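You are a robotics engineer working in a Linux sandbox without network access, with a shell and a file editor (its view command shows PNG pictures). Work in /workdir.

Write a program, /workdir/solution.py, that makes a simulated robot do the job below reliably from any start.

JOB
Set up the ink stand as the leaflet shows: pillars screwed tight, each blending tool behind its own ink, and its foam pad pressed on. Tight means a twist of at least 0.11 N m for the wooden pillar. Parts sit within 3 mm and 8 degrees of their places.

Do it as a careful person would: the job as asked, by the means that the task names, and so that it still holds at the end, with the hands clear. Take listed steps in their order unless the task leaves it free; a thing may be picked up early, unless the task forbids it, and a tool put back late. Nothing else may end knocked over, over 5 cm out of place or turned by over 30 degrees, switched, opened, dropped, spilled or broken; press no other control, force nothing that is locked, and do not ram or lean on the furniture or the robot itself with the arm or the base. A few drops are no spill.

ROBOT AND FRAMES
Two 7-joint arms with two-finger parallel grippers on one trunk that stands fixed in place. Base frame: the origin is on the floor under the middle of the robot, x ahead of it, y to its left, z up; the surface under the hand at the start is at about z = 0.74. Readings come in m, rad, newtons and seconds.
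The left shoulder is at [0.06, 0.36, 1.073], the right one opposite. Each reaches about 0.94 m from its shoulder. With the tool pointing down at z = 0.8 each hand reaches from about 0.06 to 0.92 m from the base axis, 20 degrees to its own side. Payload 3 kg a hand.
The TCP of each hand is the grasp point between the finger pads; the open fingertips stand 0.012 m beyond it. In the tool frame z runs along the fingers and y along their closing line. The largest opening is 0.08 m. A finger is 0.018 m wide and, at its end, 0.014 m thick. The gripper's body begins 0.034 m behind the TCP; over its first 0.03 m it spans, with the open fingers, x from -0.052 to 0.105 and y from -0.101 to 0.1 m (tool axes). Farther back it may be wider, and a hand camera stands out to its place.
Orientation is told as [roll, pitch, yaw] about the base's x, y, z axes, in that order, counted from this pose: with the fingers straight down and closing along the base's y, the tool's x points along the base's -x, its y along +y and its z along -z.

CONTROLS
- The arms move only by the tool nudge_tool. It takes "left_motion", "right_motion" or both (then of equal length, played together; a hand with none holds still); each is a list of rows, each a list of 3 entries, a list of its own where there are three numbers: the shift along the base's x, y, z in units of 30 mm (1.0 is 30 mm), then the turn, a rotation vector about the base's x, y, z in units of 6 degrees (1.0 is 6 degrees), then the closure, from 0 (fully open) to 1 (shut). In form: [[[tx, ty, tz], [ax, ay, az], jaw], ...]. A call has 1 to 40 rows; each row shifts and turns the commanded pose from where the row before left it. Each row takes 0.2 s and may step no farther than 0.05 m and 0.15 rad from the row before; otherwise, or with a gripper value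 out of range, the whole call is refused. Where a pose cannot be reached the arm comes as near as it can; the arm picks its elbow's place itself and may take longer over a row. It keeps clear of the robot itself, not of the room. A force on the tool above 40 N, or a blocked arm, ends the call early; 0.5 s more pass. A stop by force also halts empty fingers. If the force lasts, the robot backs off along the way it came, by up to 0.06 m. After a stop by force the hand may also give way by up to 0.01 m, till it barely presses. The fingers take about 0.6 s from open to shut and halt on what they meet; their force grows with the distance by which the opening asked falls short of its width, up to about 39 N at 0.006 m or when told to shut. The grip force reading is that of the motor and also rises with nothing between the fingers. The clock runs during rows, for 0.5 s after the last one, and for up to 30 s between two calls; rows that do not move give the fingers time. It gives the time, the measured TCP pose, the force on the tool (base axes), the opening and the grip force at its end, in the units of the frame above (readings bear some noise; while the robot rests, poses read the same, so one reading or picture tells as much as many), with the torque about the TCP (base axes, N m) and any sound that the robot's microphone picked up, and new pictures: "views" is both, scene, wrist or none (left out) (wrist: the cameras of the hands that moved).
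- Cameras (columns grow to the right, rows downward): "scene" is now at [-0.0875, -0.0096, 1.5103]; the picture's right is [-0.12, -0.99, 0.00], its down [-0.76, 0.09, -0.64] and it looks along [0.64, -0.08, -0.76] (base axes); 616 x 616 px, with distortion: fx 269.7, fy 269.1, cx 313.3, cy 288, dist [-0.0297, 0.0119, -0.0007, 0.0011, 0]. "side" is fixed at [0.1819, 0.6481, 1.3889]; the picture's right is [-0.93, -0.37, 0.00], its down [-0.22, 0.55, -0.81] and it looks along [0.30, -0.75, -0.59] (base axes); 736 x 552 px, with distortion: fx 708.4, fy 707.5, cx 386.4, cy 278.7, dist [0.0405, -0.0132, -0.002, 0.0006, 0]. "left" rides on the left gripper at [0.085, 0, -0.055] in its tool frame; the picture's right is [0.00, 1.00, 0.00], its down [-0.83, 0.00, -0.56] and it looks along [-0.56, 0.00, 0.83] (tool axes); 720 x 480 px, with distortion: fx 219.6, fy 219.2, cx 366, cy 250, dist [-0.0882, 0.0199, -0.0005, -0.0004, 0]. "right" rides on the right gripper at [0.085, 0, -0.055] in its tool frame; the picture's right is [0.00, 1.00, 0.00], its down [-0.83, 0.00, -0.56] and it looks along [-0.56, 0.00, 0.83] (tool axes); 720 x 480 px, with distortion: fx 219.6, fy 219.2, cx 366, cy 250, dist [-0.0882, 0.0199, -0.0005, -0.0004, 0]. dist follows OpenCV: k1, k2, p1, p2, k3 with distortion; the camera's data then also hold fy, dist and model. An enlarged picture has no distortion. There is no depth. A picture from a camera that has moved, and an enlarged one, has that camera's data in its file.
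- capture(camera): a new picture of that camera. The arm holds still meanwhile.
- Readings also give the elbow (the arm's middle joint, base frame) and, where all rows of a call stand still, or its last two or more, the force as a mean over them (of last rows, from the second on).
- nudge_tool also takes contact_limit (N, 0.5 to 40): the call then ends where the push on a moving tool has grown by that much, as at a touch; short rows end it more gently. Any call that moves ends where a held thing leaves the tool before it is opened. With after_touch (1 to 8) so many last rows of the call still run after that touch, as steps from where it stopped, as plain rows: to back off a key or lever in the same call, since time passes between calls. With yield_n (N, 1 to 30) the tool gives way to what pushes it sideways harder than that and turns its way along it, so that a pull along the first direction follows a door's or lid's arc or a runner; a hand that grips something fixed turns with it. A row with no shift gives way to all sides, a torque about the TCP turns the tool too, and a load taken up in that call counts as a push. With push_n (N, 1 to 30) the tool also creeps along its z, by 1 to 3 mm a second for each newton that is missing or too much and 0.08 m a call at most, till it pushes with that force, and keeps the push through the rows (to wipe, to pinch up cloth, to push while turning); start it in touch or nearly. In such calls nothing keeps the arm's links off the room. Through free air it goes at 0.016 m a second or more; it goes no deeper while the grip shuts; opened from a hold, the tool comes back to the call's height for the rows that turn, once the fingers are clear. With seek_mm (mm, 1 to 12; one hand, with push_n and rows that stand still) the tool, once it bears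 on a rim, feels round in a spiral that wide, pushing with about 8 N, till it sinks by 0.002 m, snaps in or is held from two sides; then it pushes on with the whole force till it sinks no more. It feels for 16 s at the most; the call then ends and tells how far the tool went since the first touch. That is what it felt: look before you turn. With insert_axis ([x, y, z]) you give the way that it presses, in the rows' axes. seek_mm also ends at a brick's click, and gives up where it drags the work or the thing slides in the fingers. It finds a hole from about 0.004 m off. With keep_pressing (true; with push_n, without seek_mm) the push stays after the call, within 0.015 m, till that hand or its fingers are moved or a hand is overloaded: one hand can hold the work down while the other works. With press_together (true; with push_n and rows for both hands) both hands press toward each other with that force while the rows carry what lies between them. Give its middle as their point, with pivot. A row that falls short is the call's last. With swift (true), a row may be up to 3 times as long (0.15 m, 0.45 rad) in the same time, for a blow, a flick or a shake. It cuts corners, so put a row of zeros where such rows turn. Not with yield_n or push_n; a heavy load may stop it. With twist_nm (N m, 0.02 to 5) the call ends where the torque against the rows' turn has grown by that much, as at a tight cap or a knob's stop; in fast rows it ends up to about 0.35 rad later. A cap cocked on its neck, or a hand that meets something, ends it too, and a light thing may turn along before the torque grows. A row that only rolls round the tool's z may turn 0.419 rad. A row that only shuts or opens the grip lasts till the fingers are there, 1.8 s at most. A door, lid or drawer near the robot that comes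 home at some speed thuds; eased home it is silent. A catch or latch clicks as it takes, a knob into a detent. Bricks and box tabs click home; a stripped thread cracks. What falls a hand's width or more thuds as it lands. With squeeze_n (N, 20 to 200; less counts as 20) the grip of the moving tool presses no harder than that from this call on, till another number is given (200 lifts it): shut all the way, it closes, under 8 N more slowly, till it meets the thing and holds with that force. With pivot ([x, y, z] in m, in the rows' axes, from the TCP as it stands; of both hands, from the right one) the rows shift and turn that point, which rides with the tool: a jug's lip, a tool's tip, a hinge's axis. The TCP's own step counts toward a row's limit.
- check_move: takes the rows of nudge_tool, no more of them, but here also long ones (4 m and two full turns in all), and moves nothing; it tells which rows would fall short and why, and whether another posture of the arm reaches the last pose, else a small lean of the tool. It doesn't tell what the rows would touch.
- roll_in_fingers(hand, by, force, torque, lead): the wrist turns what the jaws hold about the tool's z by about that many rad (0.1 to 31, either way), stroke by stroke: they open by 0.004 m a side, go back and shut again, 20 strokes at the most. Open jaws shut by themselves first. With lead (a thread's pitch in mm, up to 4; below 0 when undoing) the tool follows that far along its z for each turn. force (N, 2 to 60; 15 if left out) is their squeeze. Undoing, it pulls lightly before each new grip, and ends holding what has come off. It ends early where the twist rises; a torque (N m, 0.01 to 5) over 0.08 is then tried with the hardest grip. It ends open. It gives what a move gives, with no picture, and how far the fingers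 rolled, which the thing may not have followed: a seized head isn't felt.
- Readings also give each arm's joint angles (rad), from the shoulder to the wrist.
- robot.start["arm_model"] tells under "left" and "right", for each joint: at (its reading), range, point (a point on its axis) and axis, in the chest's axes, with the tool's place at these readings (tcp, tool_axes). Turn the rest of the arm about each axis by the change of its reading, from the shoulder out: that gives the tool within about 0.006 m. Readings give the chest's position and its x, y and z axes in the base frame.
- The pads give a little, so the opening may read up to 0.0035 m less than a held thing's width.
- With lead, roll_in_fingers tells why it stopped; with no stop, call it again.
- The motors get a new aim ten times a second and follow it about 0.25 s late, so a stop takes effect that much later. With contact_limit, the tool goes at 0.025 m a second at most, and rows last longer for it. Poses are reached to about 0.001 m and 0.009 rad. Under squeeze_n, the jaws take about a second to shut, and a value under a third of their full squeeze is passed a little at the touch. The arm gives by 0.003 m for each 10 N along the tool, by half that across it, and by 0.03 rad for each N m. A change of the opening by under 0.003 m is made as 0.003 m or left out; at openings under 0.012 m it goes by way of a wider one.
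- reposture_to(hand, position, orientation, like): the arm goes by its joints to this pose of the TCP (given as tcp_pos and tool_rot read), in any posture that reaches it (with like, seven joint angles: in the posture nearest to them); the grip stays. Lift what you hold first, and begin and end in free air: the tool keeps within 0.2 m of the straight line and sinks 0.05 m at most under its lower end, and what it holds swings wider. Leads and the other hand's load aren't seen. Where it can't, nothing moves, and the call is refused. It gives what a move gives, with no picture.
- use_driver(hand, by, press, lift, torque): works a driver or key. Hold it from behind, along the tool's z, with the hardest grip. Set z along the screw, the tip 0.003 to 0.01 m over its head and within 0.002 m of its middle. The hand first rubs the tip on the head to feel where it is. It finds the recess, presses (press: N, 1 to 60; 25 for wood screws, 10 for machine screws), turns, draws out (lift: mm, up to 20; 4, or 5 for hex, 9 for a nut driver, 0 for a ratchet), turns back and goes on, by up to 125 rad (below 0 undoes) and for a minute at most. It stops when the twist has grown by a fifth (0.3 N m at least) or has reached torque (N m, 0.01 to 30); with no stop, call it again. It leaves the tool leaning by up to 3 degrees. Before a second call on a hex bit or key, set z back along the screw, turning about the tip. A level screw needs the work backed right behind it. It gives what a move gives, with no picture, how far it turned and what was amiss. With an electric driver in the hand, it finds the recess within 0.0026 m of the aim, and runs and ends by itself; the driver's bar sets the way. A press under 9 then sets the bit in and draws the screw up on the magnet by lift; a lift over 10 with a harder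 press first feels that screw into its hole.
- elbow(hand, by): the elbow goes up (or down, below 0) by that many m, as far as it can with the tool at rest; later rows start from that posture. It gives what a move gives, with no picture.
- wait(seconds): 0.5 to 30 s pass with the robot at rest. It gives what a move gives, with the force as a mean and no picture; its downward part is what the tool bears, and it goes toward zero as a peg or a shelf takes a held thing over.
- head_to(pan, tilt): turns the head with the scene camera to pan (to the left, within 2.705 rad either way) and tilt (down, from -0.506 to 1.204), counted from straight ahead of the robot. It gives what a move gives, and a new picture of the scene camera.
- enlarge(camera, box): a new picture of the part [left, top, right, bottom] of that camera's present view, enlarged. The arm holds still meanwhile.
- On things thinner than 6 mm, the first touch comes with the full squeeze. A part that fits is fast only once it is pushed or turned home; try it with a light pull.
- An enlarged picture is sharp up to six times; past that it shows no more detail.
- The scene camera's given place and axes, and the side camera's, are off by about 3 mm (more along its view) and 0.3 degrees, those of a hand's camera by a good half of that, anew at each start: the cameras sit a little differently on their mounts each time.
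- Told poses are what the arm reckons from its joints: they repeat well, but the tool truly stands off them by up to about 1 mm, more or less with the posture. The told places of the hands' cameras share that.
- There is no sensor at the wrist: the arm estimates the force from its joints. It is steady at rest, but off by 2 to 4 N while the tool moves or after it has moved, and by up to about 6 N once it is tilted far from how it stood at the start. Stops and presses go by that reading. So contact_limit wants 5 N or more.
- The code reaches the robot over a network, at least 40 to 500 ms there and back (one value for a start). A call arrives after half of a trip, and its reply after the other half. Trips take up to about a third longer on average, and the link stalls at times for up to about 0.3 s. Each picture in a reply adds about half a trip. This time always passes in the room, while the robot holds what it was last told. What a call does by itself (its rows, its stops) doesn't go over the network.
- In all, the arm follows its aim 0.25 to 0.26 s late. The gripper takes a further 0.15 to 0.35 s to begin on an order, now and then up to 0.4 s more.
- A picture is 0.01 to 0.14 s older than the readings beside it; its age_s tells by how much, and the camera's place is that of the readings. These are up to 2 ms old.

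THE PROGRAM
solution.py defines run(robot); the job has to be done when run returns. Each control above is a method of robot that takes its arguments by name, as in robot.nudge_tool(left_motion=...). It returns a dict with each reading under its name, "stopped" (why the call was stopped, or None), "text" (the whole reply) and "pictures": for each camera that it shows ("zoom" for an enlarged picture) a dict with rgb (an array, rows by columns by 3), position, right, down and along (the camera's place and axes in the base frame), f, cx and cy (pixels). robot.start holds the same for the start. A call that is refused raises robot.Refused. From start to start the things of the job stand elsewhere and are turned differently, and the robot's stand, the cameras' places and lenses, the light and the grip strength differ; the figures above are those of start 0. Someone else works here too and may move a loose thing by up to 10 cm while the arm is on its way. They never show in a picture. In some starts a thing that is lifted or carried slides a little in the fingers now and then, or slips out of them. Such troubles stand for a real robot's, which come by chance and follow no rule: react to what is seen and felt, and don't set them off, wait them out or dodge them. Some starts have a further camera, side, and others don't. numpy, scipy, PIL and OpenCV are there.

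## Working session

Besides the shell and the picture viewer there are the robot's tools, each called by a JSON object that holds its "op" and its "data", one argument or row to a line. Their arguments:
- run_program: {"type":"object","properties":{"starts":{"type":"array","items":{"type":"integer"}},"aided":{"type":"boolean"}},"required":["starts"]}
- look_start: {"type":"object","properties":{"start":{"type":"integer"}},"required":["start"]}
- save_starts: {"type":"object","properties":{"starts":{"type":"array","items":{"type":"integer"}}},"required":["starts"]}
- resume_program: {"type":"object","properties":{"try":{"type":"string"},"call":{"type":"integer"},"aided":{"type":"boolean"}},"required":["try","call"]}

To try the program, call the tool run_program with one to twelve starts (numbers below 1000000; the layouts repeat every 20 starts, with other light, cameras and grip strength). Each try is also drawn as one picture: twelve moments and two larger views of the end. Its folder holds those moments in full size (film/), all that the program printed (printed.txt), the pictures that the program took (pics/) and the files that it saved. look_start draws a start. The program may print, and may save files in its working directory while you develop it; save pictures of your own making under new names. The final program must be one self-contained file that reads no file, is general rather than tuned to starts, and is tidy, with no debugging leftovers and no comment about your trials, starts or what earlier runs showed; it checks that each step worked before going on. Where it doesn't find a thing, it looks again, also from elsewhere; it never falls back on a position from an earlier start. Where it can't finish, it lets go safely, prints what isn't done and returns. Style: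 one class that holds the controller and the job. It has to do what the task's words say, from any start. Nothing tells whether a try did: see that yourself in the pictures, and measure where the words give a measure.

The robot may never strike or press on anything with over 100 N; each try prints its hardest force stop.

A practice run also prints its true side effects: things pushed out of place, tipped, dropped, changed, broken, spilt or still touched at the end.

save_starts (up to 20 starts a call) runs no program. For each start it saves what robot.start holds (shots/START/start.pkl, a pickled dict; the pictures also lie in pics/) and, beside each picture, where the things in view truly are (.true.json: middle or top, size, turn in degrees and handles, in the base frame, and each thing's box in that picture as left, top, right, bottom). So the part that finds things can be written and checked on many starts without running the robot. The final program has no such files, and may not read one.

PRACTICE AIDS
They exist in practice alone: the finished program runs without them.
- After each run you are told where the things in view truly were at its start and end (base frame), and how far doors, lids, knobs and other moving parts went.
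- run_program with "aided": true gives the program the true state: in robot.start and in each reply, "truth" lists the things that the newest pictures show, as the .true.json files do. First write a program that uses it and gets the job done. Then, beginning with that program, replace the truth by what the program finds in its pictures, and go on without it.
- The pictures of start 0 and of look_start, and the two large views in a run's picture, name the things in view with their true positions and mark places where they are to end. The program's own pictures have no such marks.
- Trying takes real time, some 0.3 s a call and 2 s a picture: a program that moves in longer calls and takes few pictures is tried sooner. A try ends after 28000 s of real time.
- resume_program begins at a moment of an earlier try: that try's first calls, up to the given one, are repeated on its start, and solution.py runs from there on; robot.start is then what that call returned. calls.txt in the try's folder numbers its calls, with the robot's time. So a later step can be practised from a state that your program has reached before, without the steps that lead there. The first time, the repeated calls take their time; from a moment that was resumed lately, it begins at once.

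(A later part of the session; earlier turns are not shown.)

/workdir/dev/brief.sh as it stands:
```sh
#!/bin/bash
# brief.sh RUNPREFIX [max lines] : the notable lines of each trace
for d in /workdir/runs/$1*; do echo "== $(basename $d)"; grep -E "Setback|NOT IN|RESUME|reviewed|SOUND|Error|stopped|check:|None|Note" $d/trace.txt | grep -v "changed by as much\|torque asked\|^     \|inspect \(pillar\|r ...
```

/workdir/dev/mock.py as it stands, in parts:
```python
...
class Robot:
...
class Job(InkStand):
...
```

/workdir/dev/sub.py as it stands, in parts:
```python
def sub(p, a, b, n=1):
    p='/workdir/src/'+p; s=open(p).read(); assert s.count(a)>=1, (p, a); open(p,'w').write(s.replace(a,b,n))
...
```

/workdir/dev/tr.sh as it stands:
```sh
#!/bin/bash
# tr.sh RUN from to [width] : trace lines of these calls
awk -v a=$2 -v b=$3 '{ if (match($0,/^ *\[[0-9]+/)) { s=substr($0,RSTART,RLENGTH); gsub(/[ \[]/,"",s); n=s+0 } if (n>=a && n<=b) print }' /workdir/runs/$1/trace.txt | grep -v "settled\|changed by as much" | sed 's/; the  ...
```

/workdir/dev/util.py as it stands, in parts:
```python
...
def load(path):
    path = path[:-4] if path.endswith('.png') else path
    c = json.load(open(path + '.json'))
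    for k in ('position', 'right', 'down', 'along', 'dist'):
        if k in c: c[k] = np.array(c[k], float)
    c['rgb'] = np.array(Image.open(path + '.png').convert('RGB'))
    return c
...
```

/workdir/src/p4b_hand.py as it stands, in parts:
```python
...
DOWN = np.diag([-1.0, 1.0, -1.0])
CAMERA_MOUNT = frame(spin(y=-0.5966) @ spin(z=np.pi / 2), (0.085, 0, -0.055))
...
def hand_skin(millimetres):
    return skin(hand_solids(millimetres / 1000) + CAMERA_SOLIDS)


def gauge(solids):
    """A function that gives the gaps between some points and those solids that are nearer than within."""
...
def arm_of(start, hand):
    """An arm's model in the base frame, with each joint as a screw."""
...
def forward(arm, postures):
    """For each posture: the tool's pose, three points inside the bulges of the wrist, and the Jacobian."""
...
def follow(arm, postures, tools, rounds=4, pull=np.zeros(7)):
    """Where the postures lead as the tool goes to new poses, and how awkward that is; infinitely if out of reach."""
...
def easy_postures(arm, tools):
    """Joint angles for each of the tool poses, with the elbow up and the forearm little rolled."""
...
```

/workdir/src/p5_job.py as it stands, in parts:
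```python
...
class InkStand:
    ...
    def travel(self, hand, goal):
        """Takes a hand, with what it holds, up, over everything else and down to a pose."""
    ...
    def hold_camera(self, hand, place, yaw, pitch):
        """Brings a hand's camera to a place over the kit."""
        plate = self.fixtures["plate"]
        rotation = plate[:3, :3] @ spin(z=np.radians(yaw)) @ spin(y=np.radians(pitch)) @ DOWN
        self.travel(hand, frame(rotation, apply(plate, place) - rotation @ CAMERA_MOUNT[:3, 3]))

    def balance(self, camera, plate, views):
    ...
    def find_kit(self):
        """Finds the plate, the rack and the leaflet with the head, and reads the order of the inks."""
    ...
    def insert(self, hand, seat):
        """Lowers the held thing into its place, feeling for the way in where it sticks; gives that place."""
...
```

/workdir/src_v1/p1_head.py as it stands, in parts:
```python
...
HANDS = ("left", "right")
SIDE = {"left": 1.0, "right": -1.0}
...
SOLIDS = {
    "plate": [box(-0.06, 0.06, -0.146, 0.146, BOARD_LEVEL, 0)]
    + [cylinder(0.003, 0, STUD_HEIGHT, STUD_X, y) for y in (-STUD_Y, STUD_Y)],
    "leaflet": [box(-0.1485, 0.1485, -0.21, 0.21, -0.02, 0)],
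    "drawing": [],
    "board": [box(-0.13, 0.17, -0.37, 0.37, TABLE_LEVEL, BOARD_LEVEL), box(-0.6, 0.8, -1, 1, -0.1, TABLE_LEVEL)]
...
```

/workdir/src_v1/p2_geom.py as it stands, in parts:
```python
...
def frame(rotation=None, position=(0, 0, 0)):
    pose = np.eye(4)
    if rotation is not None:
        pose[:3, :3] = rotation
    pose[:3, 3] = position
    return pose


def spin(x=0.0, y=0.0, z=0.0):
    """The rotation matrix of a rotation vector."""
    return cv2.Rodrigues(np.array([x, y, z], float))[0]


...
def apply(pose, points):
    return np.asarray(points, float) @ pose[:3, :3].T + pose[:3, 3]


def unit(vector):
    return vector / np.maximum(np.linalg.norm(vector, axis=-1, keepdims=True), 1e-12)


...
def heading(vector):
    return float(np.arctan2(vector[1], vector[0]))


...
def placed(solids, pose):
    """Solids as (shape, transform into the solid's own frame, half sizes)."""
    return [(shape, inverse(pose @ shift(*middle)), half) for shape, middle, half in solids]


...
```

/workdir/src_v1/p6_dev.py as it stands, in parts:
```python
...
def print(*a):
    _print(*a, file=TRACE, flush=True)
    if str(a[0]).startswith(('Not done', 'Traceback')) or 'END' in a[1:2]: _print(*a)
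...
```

```bash
cd /workdir && sed -n 346,700p src/p5_job.py
```

```text
            height = foot_depth(thing.kind, spin(y=tilt)) + 0.0005
            yaws = np.arange(12) * np.pi / 6 if tilt else [0, 0.5, 1.0] if thing.kind == "cube" else [0]
            for spot in spots:
                yield [frame(spin(z=yaw) @ spin(y=tilt), spot + height * UP) for yaw in yaws]

    def eligible(self, hand, tool):
        """Whether a pose points downward, keeps away from the other arm and has not been tried in vain."""
        return tool[2, 2] < -0.05 and abs(tool[2, 1]) < 0.6 and tool[1, 3] * SIDE[hand] > -0.33 and not any(
            side == hand and np.abs(difference(tool, other) * [8, 8, 1, 1, 1, 1]).max() < 0.2
            for side, other in self.out_of_reach)

    def best_pose(self, hand, tools, opening, gaps, like, drops=(0.0,)):
        """Of these tool poses, raised by one of the drops, the one with a free view, most room and least strain."""
        best, points = (np.inf, None), hand_skin(round(1000 * opening))
        tools = np.array([tool for tool in tools if self.eligible(hand, tool)])
        if not len(tools):
            return best
        costs = strains(self.arms[hand], tools, gaps) + 4 * np.abs(tools[:, 2, 1])
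        costs += 0.15 * np.linalg.norm(tools[:, :3, :3] - like[:3, :3], axis=(1, 2))
        for cost, tool in sorted(zip(costs, tools), key=lambda pair: pair[0]):
            for drop in drops:
                if cost + 150 * drop >= best[0]:
                    break
                pose = shift(z=drop) @ tool
                room, above = gaps(apply(pose, points), 0.008), raised(pose, 0.025)
                if room.min() > 0.0009 and gaps(apply(above, points), 0.002).min() > 0.0009 \
                        and gaps(apply(above, SIGHT_LINE), 0.01).min() > 0.009:
                    total = cost + 150 * drop + 1.5 * ((1 - room / 0.008) ** 3).sum()
                    best = min(best, (total, pose), key=lambda pair: pair[0])
                    break
        return best

    def placing(self, hand, thing, grip, goals, final, like):
        tools = [pose @ grip for goal in goals for pose in variants(thing.kind, goal)]
        drops = DROPS[thing.kind] if final or thing.kind == "pillar" else (0.0, 0.003, 0.007)
        return self.best_pose(hand, tools, WIDTH[thing.kind] + 0.006, gauge(self.solids(thing)), like, drops)

    def pickings(self, thing):
        """The ways to take a thing, the easiest first."""
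        poses = variants(thing.kind, unsunk(thing.kind, levelled(thing.pose), self.solids(thing)))
        gaps, ways = gauge(self.solids()), []
        for hand, (cost, grip) in itertools.product(HANDS, grips(thing.kind)):
            cost += 4 * np.linalg.norm(thing.pose[:3, 3] - self.arms[hand].points[0]) + 0.7 * (hand != self.working)
            tools = [pose @ grip for pose in poses]
            effort, pick, opening = min(((*self.best_pose(hand, tools, opening, gaps, self.tool(hand)), opening)
                                         for opening in WIDTH[thing.kind] + np.array([0.012, 0.006])),
                                        key=lambda option: option[0])
            if pick is not None:
                ways.append(SimpleNamespace(cost=cost + effort, hand=hand, grip=grip, opening=opening, pick=pick))
        return sorted(ways, key=lambda way: way.cost)

    def transfer(self, thing, ways, goals, final):
        """The best of the ways to take a thing with which it can be put at one of the goals, or None."""
        best, least = None, np.inf
        for way in ways:
            if way.cost < least and not (final and thing.kind == "pillar" and way.grip[2, 2] > -0.99):
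                effort, place = self.placing(way.hand, thing, way.grip, goals, final, way.pick)
                if way.cost + effort < least:
                    best, least = SimpleNamespace(**vars(way), place=place, goals=goals, final=final), way.cost + effort
        return best

    def plan(self, thing):
        """How to take a thing to its place or, where no grip allows that, to a stopover."""
        seat = self.seat_for(thing)
        if seat is None:
            return None
        goal, ways = self.seat_pose(thing.kind, seat, "right"), self.pickings(thing)
        stopovers = self.stopovers(thing, (goal[:3, 3] + thing.pose[:3, 3]) / 2)
        return self.transfer(thing, ways, [goal], True) \
            or next(filter(None, (self.transfer(thing, ways, goals, False) for goals in stopovers)), None)

    # ---- handling

    def pick(self, thing, plan):
        """Looks at a thing from just above it, takes it and lifts it. Gives the plan as it then stands."""
        for _ in range(4):
            hand, hover = plan.hand, raised(plan.pick, 0.035)
            self.jaws[hand] = 1 - plan.opening / 0.08
            self.travel(hand, hover)
            self.inspect(hand, thing)
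            plan = self.plan(thing)
            if plan is None:
                break
            if self.working == plan.hand and np.abs(difference(raised(plan.pick, 0.035), hover)
                                                    * [30, 30, 30, 1, 1, 1]).max() < 0.6:
                self.jaws[hand] = 1 - plan.opening / 0.08
                self.travel(hand, raised(plan.pick, 0.035))
                self.grasp(hand, thing, plan.pick)
                return plan
        raise Setback(f"there is no way to grip the {thing.kind}")

    def grasp(self, hand, thing, pose):
        if not self.feel_to(hand, pose, 12, 0.003):
            raise Setback(f"something is in the way of the fingers at the {thing.kind}")
        if apart(self.tool(hand), pose) > 0.0007:
            self.move(hand, pose)
        self.set_opening(hand, 0, squeeze_n=20 if thing.kind in ("cube", "pad") else 200)
        thing.origin = levelled(thing.pose)
        thing.in_hand = inverse(self.tool(hand)) @ thing.origin
        thing.in_hand[1, 3] = 0
        self.held = thing
        self.check_grip(hand)
        stopped = self.move(hand, shift(z=clearance(thing.kind, thing.pose) + 0.013) @ pose, 0.012)
        if stopped:
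            raise Setback(stopped)

    def aim(self, hand, goals, final, entry):
        """Brings the held thing over a goal; gives the tool's pose for letting go of it there."""
        thing = self.held
        self.check_grip(hand)
        for lean in (0, 0.04, 0.08, 0.12) if thing.kind == "cube" else (0,):
            leaning = [goal @ shift(z=-0.01) @ frame(spin(y=-lean)) @ shift(z=0.01) for goal in goals]
            _, place = self.placing(hand, thing, inverse(thing.in_hand), leaning, final, self.tool(hand))
            if place is not None:
                self.travel(hand, shift(z=entry) @ place)
                return place
        raise Setback(f"the {thing.kind} cannot be set down as it is held")

    def surroundings(self, kind, seat, hand):
        around = box(-0.07, 0.04, -0.04, 0.04, -0.03, 0) if kind == "pillar" else box(-0.03, 0.03, -0.03, 0.03, -0.02, 0)
        return apply(self.seat_pose(kind, seat, hand), corners_of([around]))

    def seat_in(self, view, hand, thing, seat):
        """A thing's place, as the view shows the part that is to take it."""
        host = HOST[thing.kind]
        goal, expected = self.seat_pose(thing.kind, seat, hand), self.seat_pose(host, seat, hand)
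        view.screens += [solid for other in self.things if other.kind != host or apart(other.pose, expected) > 0.02
                         for solid in placed(SOLIDS[other.kind], other.pose)]
        pose, quality = fit(host, expected, [view], [0.001, 0.001, 0.0002, 0.0005, 0.0005, 0.002], 0.003)
        return pose @ inverse(expected) @ goal if quality > 0.35 else goal

    def measure_seat(self, hand, seat):
        """Measures the held thing and its place in one view."""
        view = self.inspect_held(hand, self.surroundings(self.held.kind, seat, hand))
        return self.seat_in(view, hand, self.held, seat)

    def insert(self, hand, seat):
        """Lowers the held thing into its place, feeling for the way in where it sticks; gives that place."""
        kind, entry = self.held.kind, ENTRY[self.held.kind]
        short = {"pillar": 0.0075, "tool": 0.006}.get(kind, 0.002)
        self.aim(hand, [self.seat_pose(kind, seat, hand)], True, entry + SLIDE)
        for _ in range(3):
            goal = self.measure_seat(hand, seat)
            place = self.aim(hand, [goal], True, entry)
            drop = (place @ self.held.in_hand)[2, 3] - goal[2, 3]
            self.settle(hand, shift(z=max(0, LINE_UP[kind] - drop)) @ place, 0.1 if kind == "rail" else 0.04)
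            if drop < LINE_UP[kind]:
                self.move(hand, place, contact_limit=10)
            self.check_grip(hand)
            if self.tool(hand)[2, 3] > place[2, 3] + short and kind in ("pillar", "rail", "cube"):
                self.play(hand, still_rows(2, self.jaws[hand]), push_n=12, seek_mm=3, insert_axis=[0, 0, -1])
            if self.tool(hand)[2, 3] < place[2, 3] + short:
                return goal
            self.move(hand, shift(z=entry) @ place)
        raise Setback(f"the {kind} does not go into its place")

    def release(self, hand):
        thing, self.held = self.held, None
        thing.pose = self.tool(hand) @ thing.in_hand
        self.set_opening(hand, WIDTH[thing.kind] + 0.006)

    def withdraw(self, hand):
        self.move(hand, raised(self.tool(hand), 0.04), 0.014)

    def set_down(self, hand, goals):
        entry = clearance(self.held.kind, goals[0])
        self.aim(hand, goals, False, entry + SLIDE)
        with contextlib.suppress(Setback):
            self.inspect_held(hand)
        if not self.feel_to(hand, self.aim(hand, goals, False, entry + SLIDE), 8, 0.015):
            raise Setback(f"something is in the way of the {self.held.kind}")
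        self.release(hand)
        self.withdraw(hand)

    def screw_tight(self, hand, goal):
        """Turns the pillar that stands on a stud until it is tight."""
        self.move(hand, frame(spin(z=heading(-self.tool(hand)[:3, 0])) @ DOWN, goal[:3, 3] + 0.028 * UP))
        for _ in range(4):
            stopped = self.call("roll_in_fingers", hand=hand, by=25, torque=TIGHT_TORQUE, lead=1.0)
            self.jaws[hand] = 1 - self.opening(hand) / 0.08
            if stopped and "torque asked" in stopped:
                return
        raise Setback("the pillar does not get tight")

    def press(self, hand, thing, force, slide=np.zeros(3)):
        """Presses on the top of a thing with the shut fingertips, and slides it along if asked to."""
        top = np.r_[thing.pose[:2, 3], apply(thing.pose, skin(SOLIDS[thing.kind]))[:, 2].max() + 0.001]
        gaps = gauge(self.solids(thing))
        poses = (self.best_pose(hand, tools, 0, gaps, self.tool(hand))[1] for tools in touches(top))
        pose = next((pose for pose in poses if pose is not None), None)
        if pose is None:
            raise Setback(f"the fingertips cannot get at the {thing.kind}")
        self.set_opening(hand, 0, squeeze_n=200)
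        self.travel(hand, shift(z=0.003) @ pose)
        idle = self.readings[hand + "_contact_force"][2]
        self.move(hand, shift(z=-0.004) @ pose, contact_limit=6)
        rows = rows_between(pose, shift(*slide) @ pose, 1.0, 0.003) + still_rows(8, 1.0)
        self.play(hand, rows, push_n=force)
        felt = self.readings[hand + "_contact_force"][2] - idle
        self.withdraw(hand)
        self.set_opening(hand, WIDTH[thing.kind] + 0.012)
        if felt < force - DRAG_PRESS:
            raise Setback(f"the {thing.kind} did not take the press")

    def in_place(self, hand, thing, goal, slack):
        self.inspect(hand, thing, goal)
        error = min((difference(thing.pose, pose) for pose in variants(thing.kind, goal)), key=np.linalg.norm)
        turn = np.linalg.norm(error[3:]) if thing.kind in PERIOD else tilt_of(thing.pose)
        return max(np.hypot(error[0], error[1]), abs(error[2]) - 0.0004) < slack and turn < 0.1

    def fasten(self, hand, thing, seat, goal):
        """Screws or presses home a thing that has been put into its place, and checks how it sits."""
        if thing.kind == "pillar":
            self.screw_tight(hand, goal)
        self.withdraw(hand)
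        centring = 0.0016 + 0.0005 * self.misses["pad", seat] if thing.kind == "pad" else np.inf
        good = self.in_place(hand, thing, goal, min(centring, SLACK))
        if thing.kind == "pad" and good:
            self.press(hand, thing, PAD_PRESS)
            good = self.in_place(hand, thing, goal, SLACK + 0.0006)
        for _ in range(3):
            if thing.kind == "cube" and not good and apart(thing.pose, goal) < 0.012:
                way = (goal[:3, 3] - thing.pose[:3, 3]) * [1, 1, 0] + 0.02 * thing.pose[:3, 2] * [1, 1, 0]
                self.press(hand, thing, DRAG_PRESS, way)
                good = self.in_place(hand, thing, goal, SLACK)
        thing.seat, thing.checked = seat if good else None, True
        self.misses[thing.kind, seat] += not good

    def resume(self, thing, seat):
        """Goes on with a thing that is found at its place."""
        hand, kind = self.working, thing.kind
        self.jaws[hand] = 1 - (WIDTH[kind] + 0.012) / 0.08
        self.hold_camera(hand, apply(inverse(self.plates[hand]), thing.pose[:3, 3]) + [-0.11, 0, 0.165], 0, 0)
        self.inspect(hand, thing)
        goal = self.seat_in(self.look(hand, self.surroundings(kind, seat, hand)), hand, thing, seat)
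        if kind == "pillar":
            _, place = self.placing(hand, thing, grips(kind)[0][1], [shift(*thing.pose[:3, 3])], True, self.tool(hand))
            if place is None or np.linalg.norm(thing.pose[:2, 3] - goal[:2, 3]) > 0.004:
                return
            self.travel(hand, raised(place, 0.03))
            self.move(hand, place, contact_limit=12)
        self.fasten(hand, thing, seat, goal)

    def advance(self, kind):
        """Moves one part of that kind into its place, or nearer to it."""
        def urgency(thing):
            on_plate = distance_to(placed(SOLIDS["plate"], self.fixtures["plate"]), thing.pose[None, :3, 3])[0] < 0.04
            seat = self.seat_for(thing) or 0
            return self.misses[kind, seat] // 3, not on_plate, tilt_of(thing.pose) > 0.8, kind == "cube" and seat % 2

        for thing in sorted(self.loose(kind), key=urgency):
            seat = self.seat_for(thing)
            if seat is not None and not thing.checked and apart(thing.pose, self.seat_pose(kind, seat, "right")) < 0.01:
                self.resume(thing, seat)
                if thing.seat is not None:
                    return
            plan = self.plan(thing)
            if plan:
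                break
        else:
            raise Setback(f"no {kind} can be found and gripped")
        plan = self.pick(thing, plan)
        if plan.final:
            seat = self.seat_for(thing)
            goal = self.insert(plan.hand, seat)
            self.release(plan.hand)
            thing.pose = min(variants(kind, goal), key=lambda pose: np.linalg.norm(pose - thing.pose))
            self.fasten(plan.hand, thing, seat, goal)
        else:
            self.set_down(plan.hand, plan.goals)

    def review(self):
        """Looks over the finished stand; a cube or pad that has left its place counts as loose again."""
        hand, views = self.working, []
        for y in (0.06, -0.06):
            self.hold_camera(hand, (-0.09, y, 0.21), 0, 0)
            views.append(self.look(hand, apply(self.plates[hand], corners_of([box(-0.06, 0.06, -0.12, 0.12, 0, 0.1)]))))
        for thing in self.seated("cube") + self.seated("pad"):
            seen = sighting(thing.kind, thing.pose, [behind(view, self.solids(thing)) for view in views])
            if seen.merit < 0.45 or apart(seen.pose, thing.pose) > 0.005:
                seat, thing.seat = thing.seat, None
                self.resume(thing, seat)
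        if self.unfinished():
            raise Setback("a part has left its place")

    def let_go(self):
        """Puts whatever is held back, or else on a free spot, and draws the hand clear."""
        hand, thing = self.working, self.held
        if thing:
            self.set_opening(hand, 0)
            spots = itertools.chain([[thing.origin]], self.stopovers(thing, thing.pose[:3, 3]))
            for goals in itertools.takewhile(lambda _: self.held and self.gripped(hand), spots):
                with contextlib.suppress(Setback, self.robot.Refused):
                    self.set_down(hand, goals)
        if self.held and self.opening(hand) > 0.004:
            self.move(hand, shift(z=TABLE_Z + 0.014 - self.tool(hand)[2, 3]) @ self.tool(hand), contact_limit=8)
            self.set_opening(hand, max(self.opening(hand), WIDTH[thing.kind]) + 0.008)
        self.held = None
        if hand:
            self.move(hand, shift(z=max(0.0, TABLE_Z + 0.17 - self.tool(hand)[2, 3])) @ self.tool(hand))

    def unfinished(self):
        return [kind for kind in COUNT if len(self.seated(kind)) < COUNT[kind]]

    def work(self):
        """Looks around and builds on, until the stand is complete or a step does not work."""
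        if not self.fixtures:
            self.find_kit()
        self.survey()
        while self.unfinished():
            self.moves += 1
            if self.moves > MOST_MOVES:
                return
            before = sum(thing.seat is not None for thing in self.things)
            self.advance(self.unfinished()[0])
            if sum(thing.seat is not None for thing in self.things) > before:
                self.setbacks = 0
        self.review()

    def run(self):
        while self.setbacks < MOST_SETBACKS:
            try:
                self.work()
                break
            except (Setback, self.robot.Refused) as setback:
                print("Setback:", setback)
                self.setbacks += 1
                self.let_go()
        with contextlib.suppress(Setback):
            self.use(None)
        for kind in self.unfinished():
            print(f"Not done: {COUNT[kind] - len(self.seated(kind))} of {COUNT[kind]} {kind}s are not in place.")


def run(robot):
    InkStand(robot).run()
```

```bash
cd /workdir && dev/brief.sh 021 16
```

```text
== 021_start22
[448 863s] NOT IN PLACE pad [1.3, -1.4, -0.6] 0.0
[502 935s] reviewed [(0.93, 0.7), (0.93, 1.0), (0.91, 0.8), (0.93, 0.4), (0.9, 0.9), (0.93, 1.3), (0.92, 1.2), (0.94, 1.6), (0.95, 1.5), (0.95, 1.9)]
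== 021_start25
  [129] nudge_tool stopped: stopped in row 4 (right hand): the held thing left the tool [0.6544, -0.2995, 0.8316] [0.07, 0.506, 0.03, 2.039, -0.014, 0
Setback: stopped in row 4 (right hand): the held thing left the tool
Setback: the left arm finds no way there
Setback: the left arm finds no way there
Setback: the left arm finds no way there
Setback: the left arm finds no way there
Setback: the left arm finds no way there
Setback: the left arm finds no way there
== 021_start27
  [96] nudge_tool stopped: stopped in row 2 (right hand): it sank and bears again, or is held from two sides [0.4533, 0.0491, 0.8439] [0.773, 0.408, 0
Setback: the cube is not where it was
  [286] nudge_tool stopped: stopped in row 3 (left hand): the held thing left the tool [0.2989, -0.1066, 0.8503] [0.848, 0.293, 0.237, 2.402, 0.225, 0
Setback: stopped in row 3 (left hand): the held thing left the tool
[604 1133s] reviewed [(0.87, 0.9), (0.92, 0.8), (0.92, 1.2), (0.9, 0.5), (0.92, 0.5), (0.93, 0.7), (0.93, 1.4), (0.93, 1.4), (0.93, 1.3), (0.92, 2.3)]
== 021_start33
[564 1063s] reviewed [(0.96, 1.3), (0.96, 1.4), (0.95, 1.0), (0.96, 0.8), (0.9, 1.7), (0.96, 0.6), (0.96, 0.9), (0.96, 1.0), (0.96, 0.5), (0.96, 0.6)]
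== 021_start34
[385 830s] NOT IN PLACE pad [1.3, -1.0, -0.5] 0.0
Setback: the pad is not where it was
Setback: the right arm finds no way there
Setback: the right arm finds no way there
Setback: the right arm finds no way there
Setback: the right arm finds no way there
Setback: the right arm finds no way there
Setback: the right arm finds no way there
== 021_start37
[531 972s] reviewed [(0.94, 1.4), (0.95, 1.3), (0.95, 1.2), (0.91, 1.6), (0.95, 1.3), (0.95, 0.6), (0.96, 0.7), (0.95, 1.0), (0.96, 0.8), (0.96, 0.5)]
```

```bash
cd /workdir && dev/tr.sh 021_start25 128 160 200; echo; dev/tr.sh 021_start34 436 470 200; cat dev/mock.py
```

```text
  [129] nudge_tool stopped: stopped in row 4 (right hand): the held thing left the tool [0.6544 -0.2995 0.8316] [0.07 0.506 0.03 2.039 -0.014 0.599 -2.248] [-1.4 3.0 -1.8]
Setback: stopped in row 4 (right hand): the held thing left the tool
Setback: the left arm finds no way there
Setback: the left arm finds no way there
Setback: the left arm finds no way there
Setback: the left arm finds no way there
Setback: the left arm finds no way there
Setback: the left arm finds no way there
Not done: 1 of 2 pillars are not in place.
Not done: 1 of 1 rails are not in place.
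Not done: 5 of 5 cubes are not in place.
Not done: 5 of 5 tools are not in place.
Not done: 5 of 5 pads are not in place.
[155 353s] END ['pillar' 'rail' 'cube' 'tool' 'pad']
[156 353s] END true errors {'rail': [124.4] 'cube': [431.5 533.8 127.9 260.1 278.1] 'tool': [173.3 211.1 297.2 352.1 429.7] 'pad': [217.2 302.5 350.5 326.5 320.7]}

[438 908s] inspect pad 0.01 220 [484.5 369.6 756.2] tilt 0.5 yaw 0.0 | red err [19.5 69.6 1.2] t0
Setback: the pad is not where it was
Setback: the right arm finds no way there
Setback: the right arm finds no way there
Setback: the right arm finds no way there
Setback: the right arm finds no way there
Setback: the right arm finds no way there
Setback: the right arm finds no way there
Not done: 3 of 5 pads are not in place.
[461 942s] END ['pad']
[462 942s] END true errors {'rail': [1.0] 'cube': [0.0 1.0 1.4 1.0 1.0] 'tool': [1.5 0.5 1.1 1.1 1.1] 'pad': [1.1 255.6 1.1 325.9 320.7]}
"""mock.py slip_probability seeds... : runs the job on a kinematic stand-in with perfect sight and random drops"""
import sys,time,io,traceback; sys.path.insert(0,'/workdir/dev')
import lib
from lib import *
from multiprocessing import Pool
class Robot:
    class Refused(Exception): pass
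    def __init__(s,seed,slip):
        s.rng=np.random.default_rng(seed); s.slip=slip; s.events=[]; s.n=0
        s.fixtures,s.things,T=pickle.load(open(f'/workdir/data/{seed%20}/world.pkl','rb')); s.P=s.fixtures['plate']; s.fixtures['rack']=s.P@shift(.095,.279,.044)
        for t in s.things:
            if t.kind in('cube','tool','pad'):
                n=min((n for n in T if t.kind in n),key=lambda n:np.linalg.norm(T[n]['centre'][:2]-t.pose[:2,3])); t.hue=np.mean(INKS[n.split()[0]])
            t.pose=unsunk(t.kind,frame(None,t.pose[:3,3]) if t.kind in('tool','pad') else levelled(t.pose),s.solids(t))
        s.tools={h:frame(DOWN,(.42,.52*SIDE[h],1.08)) for h in HANDS}; s.open=dict.fromkeys(HANDS,.08); s.held=None; s.force=0
        S=pickle.load(open('/workdir/shots/0/start.pkl','rb')); s.arms={h:arm_of(S,h) for h in HANDS}; s.q={h:easy_postures(s.arms[h],s.tools[h][None]) for h in HANDS}; s.sweeps=0; s.t=0
        s.start=dict(S,**s.reply()); s.start['pictures']={}
    def solids(s,*without): return [x for k,p in list(s.fixtures.items())+[(t.kind,t.pose) for t in s.things if not any(t is w for w in without)] for x in placed(SOLIDS[k],p)]
    def reply(s,stopped=None):
        r=dict(stopped=stopped); s.n+=1
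        for h in HANDS: r.update({h+'_tcp_pos':s.tools[h][:3,3].tolist(),h+'_tool_rot':Rotation.from_matrix(s.tools[h][:3,:3]@DOWN).as_euler('xyz').tolist(),h+'_opening':s.open[h],h+'_contact_force':[0,0,s.force],h+'_joint angles':s.q[h][0].tolist()})
        return r
    def drop(s,t):
        rests=[r for r in USUAL_RESTS[t.kind]*2+OTHER_RESTS.get(t.kind,[]) if (t.kind,r[0]) in (('rail',0),('pillar',np.pi/2),('tool',1.42),('cube',0),('cube',np.pi/2),('cube',np.pi),('pad',0),('pad',np.pi),('pad',np.pi/2))]
        for k in range(3000):
            R=spin(z=s.rng.uniform(0,6.3) if t.kind!='rail' else s.rng.normal()*.2)@spin(y=rests[s.rng.integers(len(rests))][0]); p=t.pose[:3,3]+s.rng.normal(size=3)*(.02+k*.0001)
            g=[x for k,q in s.fixtures.items() for x in placed(SOLIDS[k][:2],q)]; p[2]=surface_under(g,p[None])[0]+foot_depth(t.kind,R)
            if distance_to(s.solids(t),apply(frame(R,p),skin(SOLIDS[t.kind]))).min()>-.0005: break
        t.pose=frame(R,p); s.events.append(f'drop {t.kind} {(apply(inverse(s.P),p)*1000).round().astype(int).tolist()} t{np.degrees(tilt_of(t.pose)):.0f} h{np.degrees(heading(t.pose[:3,2])):.0f}')
    def nudge_tool(s,left_motion=None,right_motion=None,push_n=0,contact_limit=None,**k):
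        h='left' if left_motion else 'right'; rows=left_motion or right_motion; assert len(rows)<=40; s.force=push_n
        for d,r,jaw in rows:
            step=np.r_[np.array(d)*.03,np.radians(6)*np.array(r)]; assert np.linalg.norm(step[:3])<=.05 and np.linalg.norm(step[3:])<=.15 and 0<=jaw<=1
            T=s.tools[h]=stepped(s.tools[h],step); want=.08*(1-jaw); s.t+=.2+.7/len(rows)
            s.q[h]=follow(s.arms[h],s.q[h],T[None])[0]; over=np.maximum(s.arms[h].limits[0]-s.q[h][0],s.q[h][0]-s.arms[h].limits[1])
            if over.max()>0: s.events.append(f'LIMIT{over.argmax()+1}:{over.max():.2f}')
            near=min(s.things,key=lambda t:distance_to(placed(SOLIDS[t.kind],t.pose),apply(T,[[0,0,.009]]))[0])
            gap=distance_to(placed(SOLIDS[near.kind],near.pose),apply(T,[[0,0,.009]]))[0]
            if s.held and s.held.hand==h:
                t=s.held; t.pose=T@t.grip
                if want>WIDTH[t.kind]:
                    s.held=None; s.open[h]=want
                    for seat in range(COUNT[t.kind]):
                        g=s.job.seat_pose(t.kind,seat,h)
                        if np.linalg.norm((g-t.pose)[:2,3])<.002 and tilt_of(t.pose)<.1: t.pose[2,3]=g[2,3]; break
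                    else:
                        a=tilt_of(t.pose); b=min({'tool':[1.42,0,np.pi],'pad':[0,np.pi/2,np.pi] if abs(a-np.pi/2)<.3 else [0,np.pi]}.get(t.kind,[0,np.pi/2,np.pi]),key=lambda x:abs(x-a))
                        t.pose=stepped(t.pose,np.r_[0,0,0,unit(np.cross(UP,t.pose[:3,2]))*(b-a)]); t.pose[2,3]=surface_under(s.solids(t),t.pose[None,:3,3])[0]+(.0075 if (t.kind,b)==('tool',0) else foot_depth(t.kind,t.pose[:3,:3]))
                elif np.linalg.norm(step[:2])>.01 and s.rng.random()<s.slip and sum('drop' in e for e in s.events)<3:
                    s.held=None; s.open[h]=0; s.drop(t); return s.reply('the held thing left the tool')
            elif want<.02 and s.open[h]>WIDTH[near.kind] and gap<.002: s.held=near; near.hand=h; near.grip=inverse(T)@near.pose; s.open[h]=WIDTH[near.kind]-.001
            else:
                s.open[h]=want
                if push_n and gap<.012: near.pose=shift(*step[:2])@near.pose
            if not contact_limit and not push_n and np.abs(step).max()>0:
                d=distance_to(s.solids(s.held,near if gap<.012 else None),apply(T,hand_skin(round(s.open[h]*1000)))).min()
                if d<-.001: s.events.append(f'HIT{d*1000:.0f}')
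        return s.reply()
    def reposture_to(s,hand,position,orientation,like):
        h=hand; way=np.linspace(s.q[h][0],like,25); tools=forward(s.arms[h],way)[0]; P=tools[:,:3,3]; u=unit(P[-1]-P[0]); s.sweeps+=1; s.t+=1+1.6*np.abs(way[-1]-way[0]).max()
        if np.linalg.norm(np.cross(P-P[0],u),axis=1).max()>.19 or P[:,2].min()<min(P[0,2],P[-1,2])-.045: s.events.append('refused'); raise s.Refused('no way')
        s.q[h]=way[-1:]; s.tools[h]=frame(Rotation.from_euler('xyz',orientation).as_matrix()@DOWN,position); assert np.abs(s.tools[h]-tools[-1]).max()<.003
        if s.held:
            t=s.held; t.pose=s.tools[h]@t.grip
            if s.rng.random()<6*s.slip and sum('drop' in e for e in s.events)<3:
                t.pose=tools[s.rng.integers(25)]@t.grip; s.held=None; s.open[h]=0; s.drop(t); return s.reply('the held thing left the tool')
        return s.reply()
    def roll_in_fingers(s,**k): return s.reply('torque asked')
class Job(InkStand):
    def look(s,camera,points): return SimpleNamespace(screens=[],pose=np.eye(4))
    def find_kit(s): s.fixtures=dict(s.robot.fixtures); s.plates=dict.fromkeys(HANDS,s.robot.P); s.order='brown blue green red yellow'.split()
    def survey(s):
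        for h in HANDS: s.overviews(h)
        s.surveys+=1; s.things=[t for t in s.things if t.seat is not None]
        s.things+=[SimpleNamespace(kind=t.kind,pose=t.pose.copy(),hue=t.hue,seat=None,merit=1,checked=False) for t in s.robot.things if not any(o.kind==t.kind and apart(o.pose,t.pose)<.005 for o in s.things)]
    def set_down(s,*a): s.robot.events.append('s'); super().set_down(*a)
def job(seed):
    r=Robot(seed,float(sys.argv[1])); t0=time.time()
    def seen(kind,guess,*a,**k):
        t=min((t for t in r.things if t.kind==kind),key=lambda t:apart(t.pose,guess)); squash=guess[:3,:3]@guess[:3,:3].T
        v=t.pose@frame(spin(z=heading((t.pose[:3,:3].T@guess[:3,:3])[:,0]))) if kind not in PERIOD else min(variants(kind,t.pose),key=lambda p:np.linalg.norm(p-guess))
        return SimpleNamespace(kind=kind,pose=v if np.allclose(squash,np.eye(3),atol=1e-3) else guess,merit=float(apart(t.pose,guess)<.012),quality=float(apart(t.pose,guess)<.012),hue=t.hue,seat=None)
    lib.sighting=lib.judged=seen; lib.fit=lambda kind,guess,*a:(guess,1.0) if len(a)<4 else (lambda x:(x.pose,x.merit))(seen(kind,guess))
    j=r.job=Job(r); out=io.StringIO()
    try:
        with contextlib.redirect_stdout(out): j.run()
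    except Exception: r.events.append(traceback.format_exc()[-500:])
    msgs=[m for m in dict.fromkeys(out.getvalue().splitlines()) if 'left the tool' not in m and 'Not done' not in m]
    return f"{seed} {'FAIL' if j.unfinished() else 'ok'} {time.time()-t0:.0f}s {r.n} calls {r.sweeps} sweeps {r.t:.0f}s: "+' '.join(r.events)[:600]+' '+' '.join(msgs)
if __name__=='__main__':
    with Pool(2) as p:
        for o in p.imap(job,map(int,sys.argv[2:])): print(o,flush=True)
```

```bash
cd /workdir && cat > dev/t_over.py <<'E'
import sys; sys.path.insert(0,'/workdir/dev')
from lib import *
S=pickle.load(open('/workdir/shots/0/start.pkl','rb')); arms={h:arm_of(S,h) for h in HANDS}
for n in range(20):
    fx,things,T=pickle.load(open(f'/workdir/data/{n}/world.pkl','rb')); P=fx['plate']
    gaps=gauge([x for k,p in fx.items() for x in placed(SOLIDS[k],p)])
    out=[]
    for h in HANDS:
        for y in (.06,.24,.42):
            for x,pitch in ((-0.09, 8), (0.06, 30), (-0.02, 18)):
                R=P[:3,:3]@spin(y=np.radians(pitch))@DOWN; t=frame(R,apply(P,(x,y*SIDE[h],.31))-R@CAMERA_MOUNT[:3,3])
                q=easy_postures(arms[h],t[None]); st=follow(arms[h],q,t[None])[1][0]
                g=gaps(apply(t,hand_skin(80)),.1).min(); w=gaps(forward(arms[h],q)[1][0],.2).min()
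                if st>3 or g<.04 or w<.09: out.append(f'{h[0]} y{y} x{x}: s{st:.1f} g{g:.3f} w{w:.3f}')
    print(n,P[:2,3].round(3),round(heading(P[:3,0]),2),apply(inverse(P),fx['leaflet'][:3,3]).round(2),out)
E
OMP_NUM_THREADS=1 python dev/t_over.py; sed -n 130,160p runs/021_start25/calls.txt | cut -c1-200
```

```text
0 [ 0.525 -0.08 ] 0.0 [ 0.31 -0.04  0.1 ] []
1 [ 0.525 -0.031] -0.0 [ 0.32 -0.01  0.1 ] []
2 [0.575 0.021] 0.0 [0.3  0.07 0.1 ] ['r y0.06 x0.06: sinf g0.100 w0.200']
3 [0.526 0.021] 0.0 [0.34 0.05 0.1 ] []
4 [0.424 0.021] 0.0 [ 0.29 -0.23  0.1 ] []
5 [ 0.575 -0.079] 0.0 [ 0.31 -0.01  0.1 ] ['l y0.06 x0.06: sinf g0.100 w0.200']
6 [ 0.475 -0.08 ] -0.0 [0.3  0.08 0.1 ] []
7 [ 0.425 -0.08 ] 0.0 [0.31 0.04 0.1 ] []
8 [ 0.425 -0.03 ] -0.0 [ 0.3  -0.13  0.1 ] []
9 [0.525 0.021] 0.0 [0.3  0.17 0.1 ] []
10 [ 0.575 -0.03 ] 0.01 [0.3  0.18 0.1 ] ['l y0.06 x0.06: sinf g0.100 w0.200']
11 [ 0.525 -0.03 ] -0.0 [ 0.3  -0.15  0.1 ] []
12 [ 0.526 -0.08 ] -0.0 [0.3  0.17 0.1 ] []
13 [ 0.425 -0.03 ] 0.0 [ 0.31 -0.2   0.1 ] []
14 [0.575 0.07 ] 0.0 [0.33 0.2  0.1 ] ['r y0.06 x0.06: sinf g0.100 w0.200']
15 [0.425 0.02 ] -0.0 [0.3  0.02 0.1 ] []
16 [ 0.425 -0.08 ] -0.0 [ 0.31 -0.02  0.1 ] []
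17 [ 0.575 -0.029] 0.01 [ 0.32 -0.01  0.1 ] ['l y0.06 x0.06: sinf g0.100 w0.200']
18 [ 0.425 -0.079] -0.0 [0.29 0.09 0.1 ] []
19 [ 0.425 -0.03 ] -0.0 [0.32 0.01 0.1 ] []
130 320.1 s nudge_tool
131 321.3 s nudge_tool
132 322.9 s nudge_tool
133 324.6 s nudge_tool
134 325.6 s nudge_tool
135 329.9 s reposture_to
136 331.0 s nudge_tool
137 331.1 s enlarge
138 332.3 s nudge_tool
139 334.4 s reposture_to
140 335.5 s nudge_tool
141 335.6 s enlarge
142 336.7 s nudge_tool
143 338.8 s reposture_to
144 339.9 s nudge_tool
145 340.0 s enlarge
146 341.1 s nudge_tool
147 344.2 s reposture_to
148 345.3 s nudge_tool
149 346.3 s nudge_tool
150 347.4 s nudge_tool
151 348.5 s nudge_tool
152 349.6 s nudge_tool
153 350.6 s nudge_tool
154 351.7 s nudge_tool
155 352.8 s nudge_tool
156 352.9 s capture
```

```bash
cd /workdir && PYTHONPATH=dev python - <<'E'
from sub import *
f='src/p5_job.py'
sub(f,'''        """Brings a hand's camera to a place over the kit."""
        plate = self.fixtures["plate"]
        rotation = plate[:3, :3] @ spin(z=np.radians(yaw)) @ spin(y=np.radians(pitch)) @ DOWN
        self.travel(hand, frame(rotation, apply(plate, place) - rotation @ CAMERA_MOUNT[:3, 3]))
''','''        """Brings a hand's camera to a place over the kit, or as near to it as the arm reaches with ease."""
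        plate, arm = self.fixtures["plate"], self.arms[hand]
        rotation = plate[:3, :3] @ spin(z=np.radians(yaw)) @ spin(y=np.radians(pitch)) @ DOWN
        spot = apply(plate, place) - rotation @ CAMERA_MOUNT[:3, 3]
        easy = arm.points[0] + 0.5 * unit(spot - arm.points[0])
        tools = np.array([frame(rotation, (*point[:2], spot[2])) for point in np.linspace(spot, easy, 12)])
        self.travel(hand, tools[np.argmax(follow(arm, easy_postures(arm, tools), tools)[1] < 4)])
''')
E
cat dev/sub.py
cat > dev/t_cam.py <<'E'
import sys; sys.path.insert(0,'/workdir/dev')
from mock import *
def job2(n):
    r=Robot(n,0); j=r.job=Job(r); j.find_kit(); out=[]
    for h in HANDS:
        side=-SIDE[h]
        L=[((-0.06, 0, 0.2), 0, 0), ((-0.04, -0.04 * side, 0.17), 45 * side, 22),((0, -0.11 * side, 0.19), 90 * side, 0), ((0.03, -0.04 * side, 0.2), 130 * side, 10)]
        for s in range(3): L+=[((((-0.09, 8), (0.06, 30), (-0.02, 18))[(k%2+s)%3][0],y*SIDE[h],.31),0,((-0.09, 8), (0.06, 30), (-0.02, 18))[(k%2+s)%3][1]) for k,y in enumerate((.06,.24,.42))]
        L+=[((-0.09,y,.21),0,0) for y in (.06,-.06)]+[((x-.11,y,z+.165),0,0) for x,y,z in ((.03,.128,.033),(.03,-.128,.033),(-.032,.088,.003),(-.032,-.088,.003),(.03,.088,.095),(.03,-.088,.095))]
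        for a in L:
            try:
                j.hold_camera(h,*a); d=np.linalg.norm(apply(inverse(r.P),(r.tools[h]@CAMERA_MOUNT)[:3,3])-a[0])
                if d>.002: out.append(f'{h[0]} {a} back {d:.3f}')
            except Setback as e: out.append(f'{h[0]} {a} FAIL')
    return f'{n} {out} {r.events}'
with Pool(2) as p:
    for o in p.imap(job2,range(20)): print(o,flush=True)
E
OMP_NUM_THREADS=1 python dev/t_cam.py
```

```text
def sub(p, a, b, n=1):
    p='/workdir/src/'+p; s=open(p).read(); assert s.count(a)>=1, (p, a); open(p,'w').write(s.replace(a,b,n))
def between(p, a, b, new):
    p='/workdir/src/'+p; s=open(p).read(); i=s.index(a); j=s.index(b,i+1); open(p,'w').write(s[:i]+new+s[j:])
0 [] []
1 [] []
2 ['r ((0.06, -0.06, 0.31), 0, 30) FAIL'] []
3 [] []
4 [] []
5 ['l ((0.06, 0.06, 0.31), 0, 30) FAIL'] []
6 [] []
7 [] []
8 [] []
9 [] []
10 ['l ((0.06, 0.06, 0.31), 0, 30) FAIL'] []
11 [] []
12 [] []
13 [] []
14 ['r ((0.06, -0.06, 0.31), 0, 30) FAIL'] []
15 [] []
16 [] []
17 ['l ((0.06, 0.06, 0.31), 0, 30) FAIL'] []
18 [] []
19 [] []Traceback (most recent call last):
  File "<stdin>", line 3, in <module>
  File "/workdir/dev/sub.py", line 2, in sub
    p='/workdir/src/'+p; s=open(p).read(); assert s.count(a)>=1, (p, a); open(p,'w').write(s.replace(a,b,n))
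                           ~~~~^^^
FileNotFoundError: [Errno 2] No such file or directory: '/workdir/src/src/p5_job.py'
```

```bash
cd /workdir && PYTHONPATH=dev python - <<'E'
from sub import *
f='p5_job.py'
sub(f,'''        """Brings a hand's camera to a place over the kit."""
        plate = self.fixtures["plate"]
        rotation = plate[:3, :3] @ spin(z=np.radians(yaw)) @ spin(y=np.radians(pitch)) @ DOWN
        self.travel(hand, frame(rotation, apply(plate, place) - rotation @ CAMERA_MOUNT[:3, 3]))
''','''        """Brings a hand's camera to a place over the kit, or as near to it as the arm reaches with ease."""
        plate, arm = self.fixtures["plate"], self.arms[hand]
        rotation = plate[:3, :3] @ spin(z=np.radians(yaw)) @ spin(y=np.radians(pitch)) @ DOWN
        spot = apply(plate, place) - rotation @ CAMERA_MOUNT[:3, 3]
        easy = arm.points[0] + 0.5 * unit(spot - arm.points[0])
        tools = np.array([frame(rotation, (*point[:2], spot[2])) for point in np.linspace(spot, easy, 12)])
        self.travel(hand, tools[np.argmax(follow(arm, easy_postures(arm, tools), tools)[1] < 4)])
''')
E
OMP_NUM_THREADS=1 python dev/t_cam.py
```

```text
0 [] []
1 [] []
2 ['r ((0.06, -0.06, 0.31), 0, 30) back 0.018'] []
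3 [] []
4 [] []
5 ['l ((0.06, 0.06, 0.31), 0, 30) back 0.042'] []
6 [] []
7 [] []
8 [] []
9 [] []
10 ['l ((0.06, 0.06, 0.31), 0, 30) back 0.019'] []
11 [] []
12 [] []
13 [] []
14 ['r ((0.06, -0.06, 0.31), 0, 30) back 0.041'] []
15 [] []
16 [] []
17 ['l ((0.06, 0.06, 0.31), 0, 30) back 0.019'] []
18 [] []
19 [] []
```

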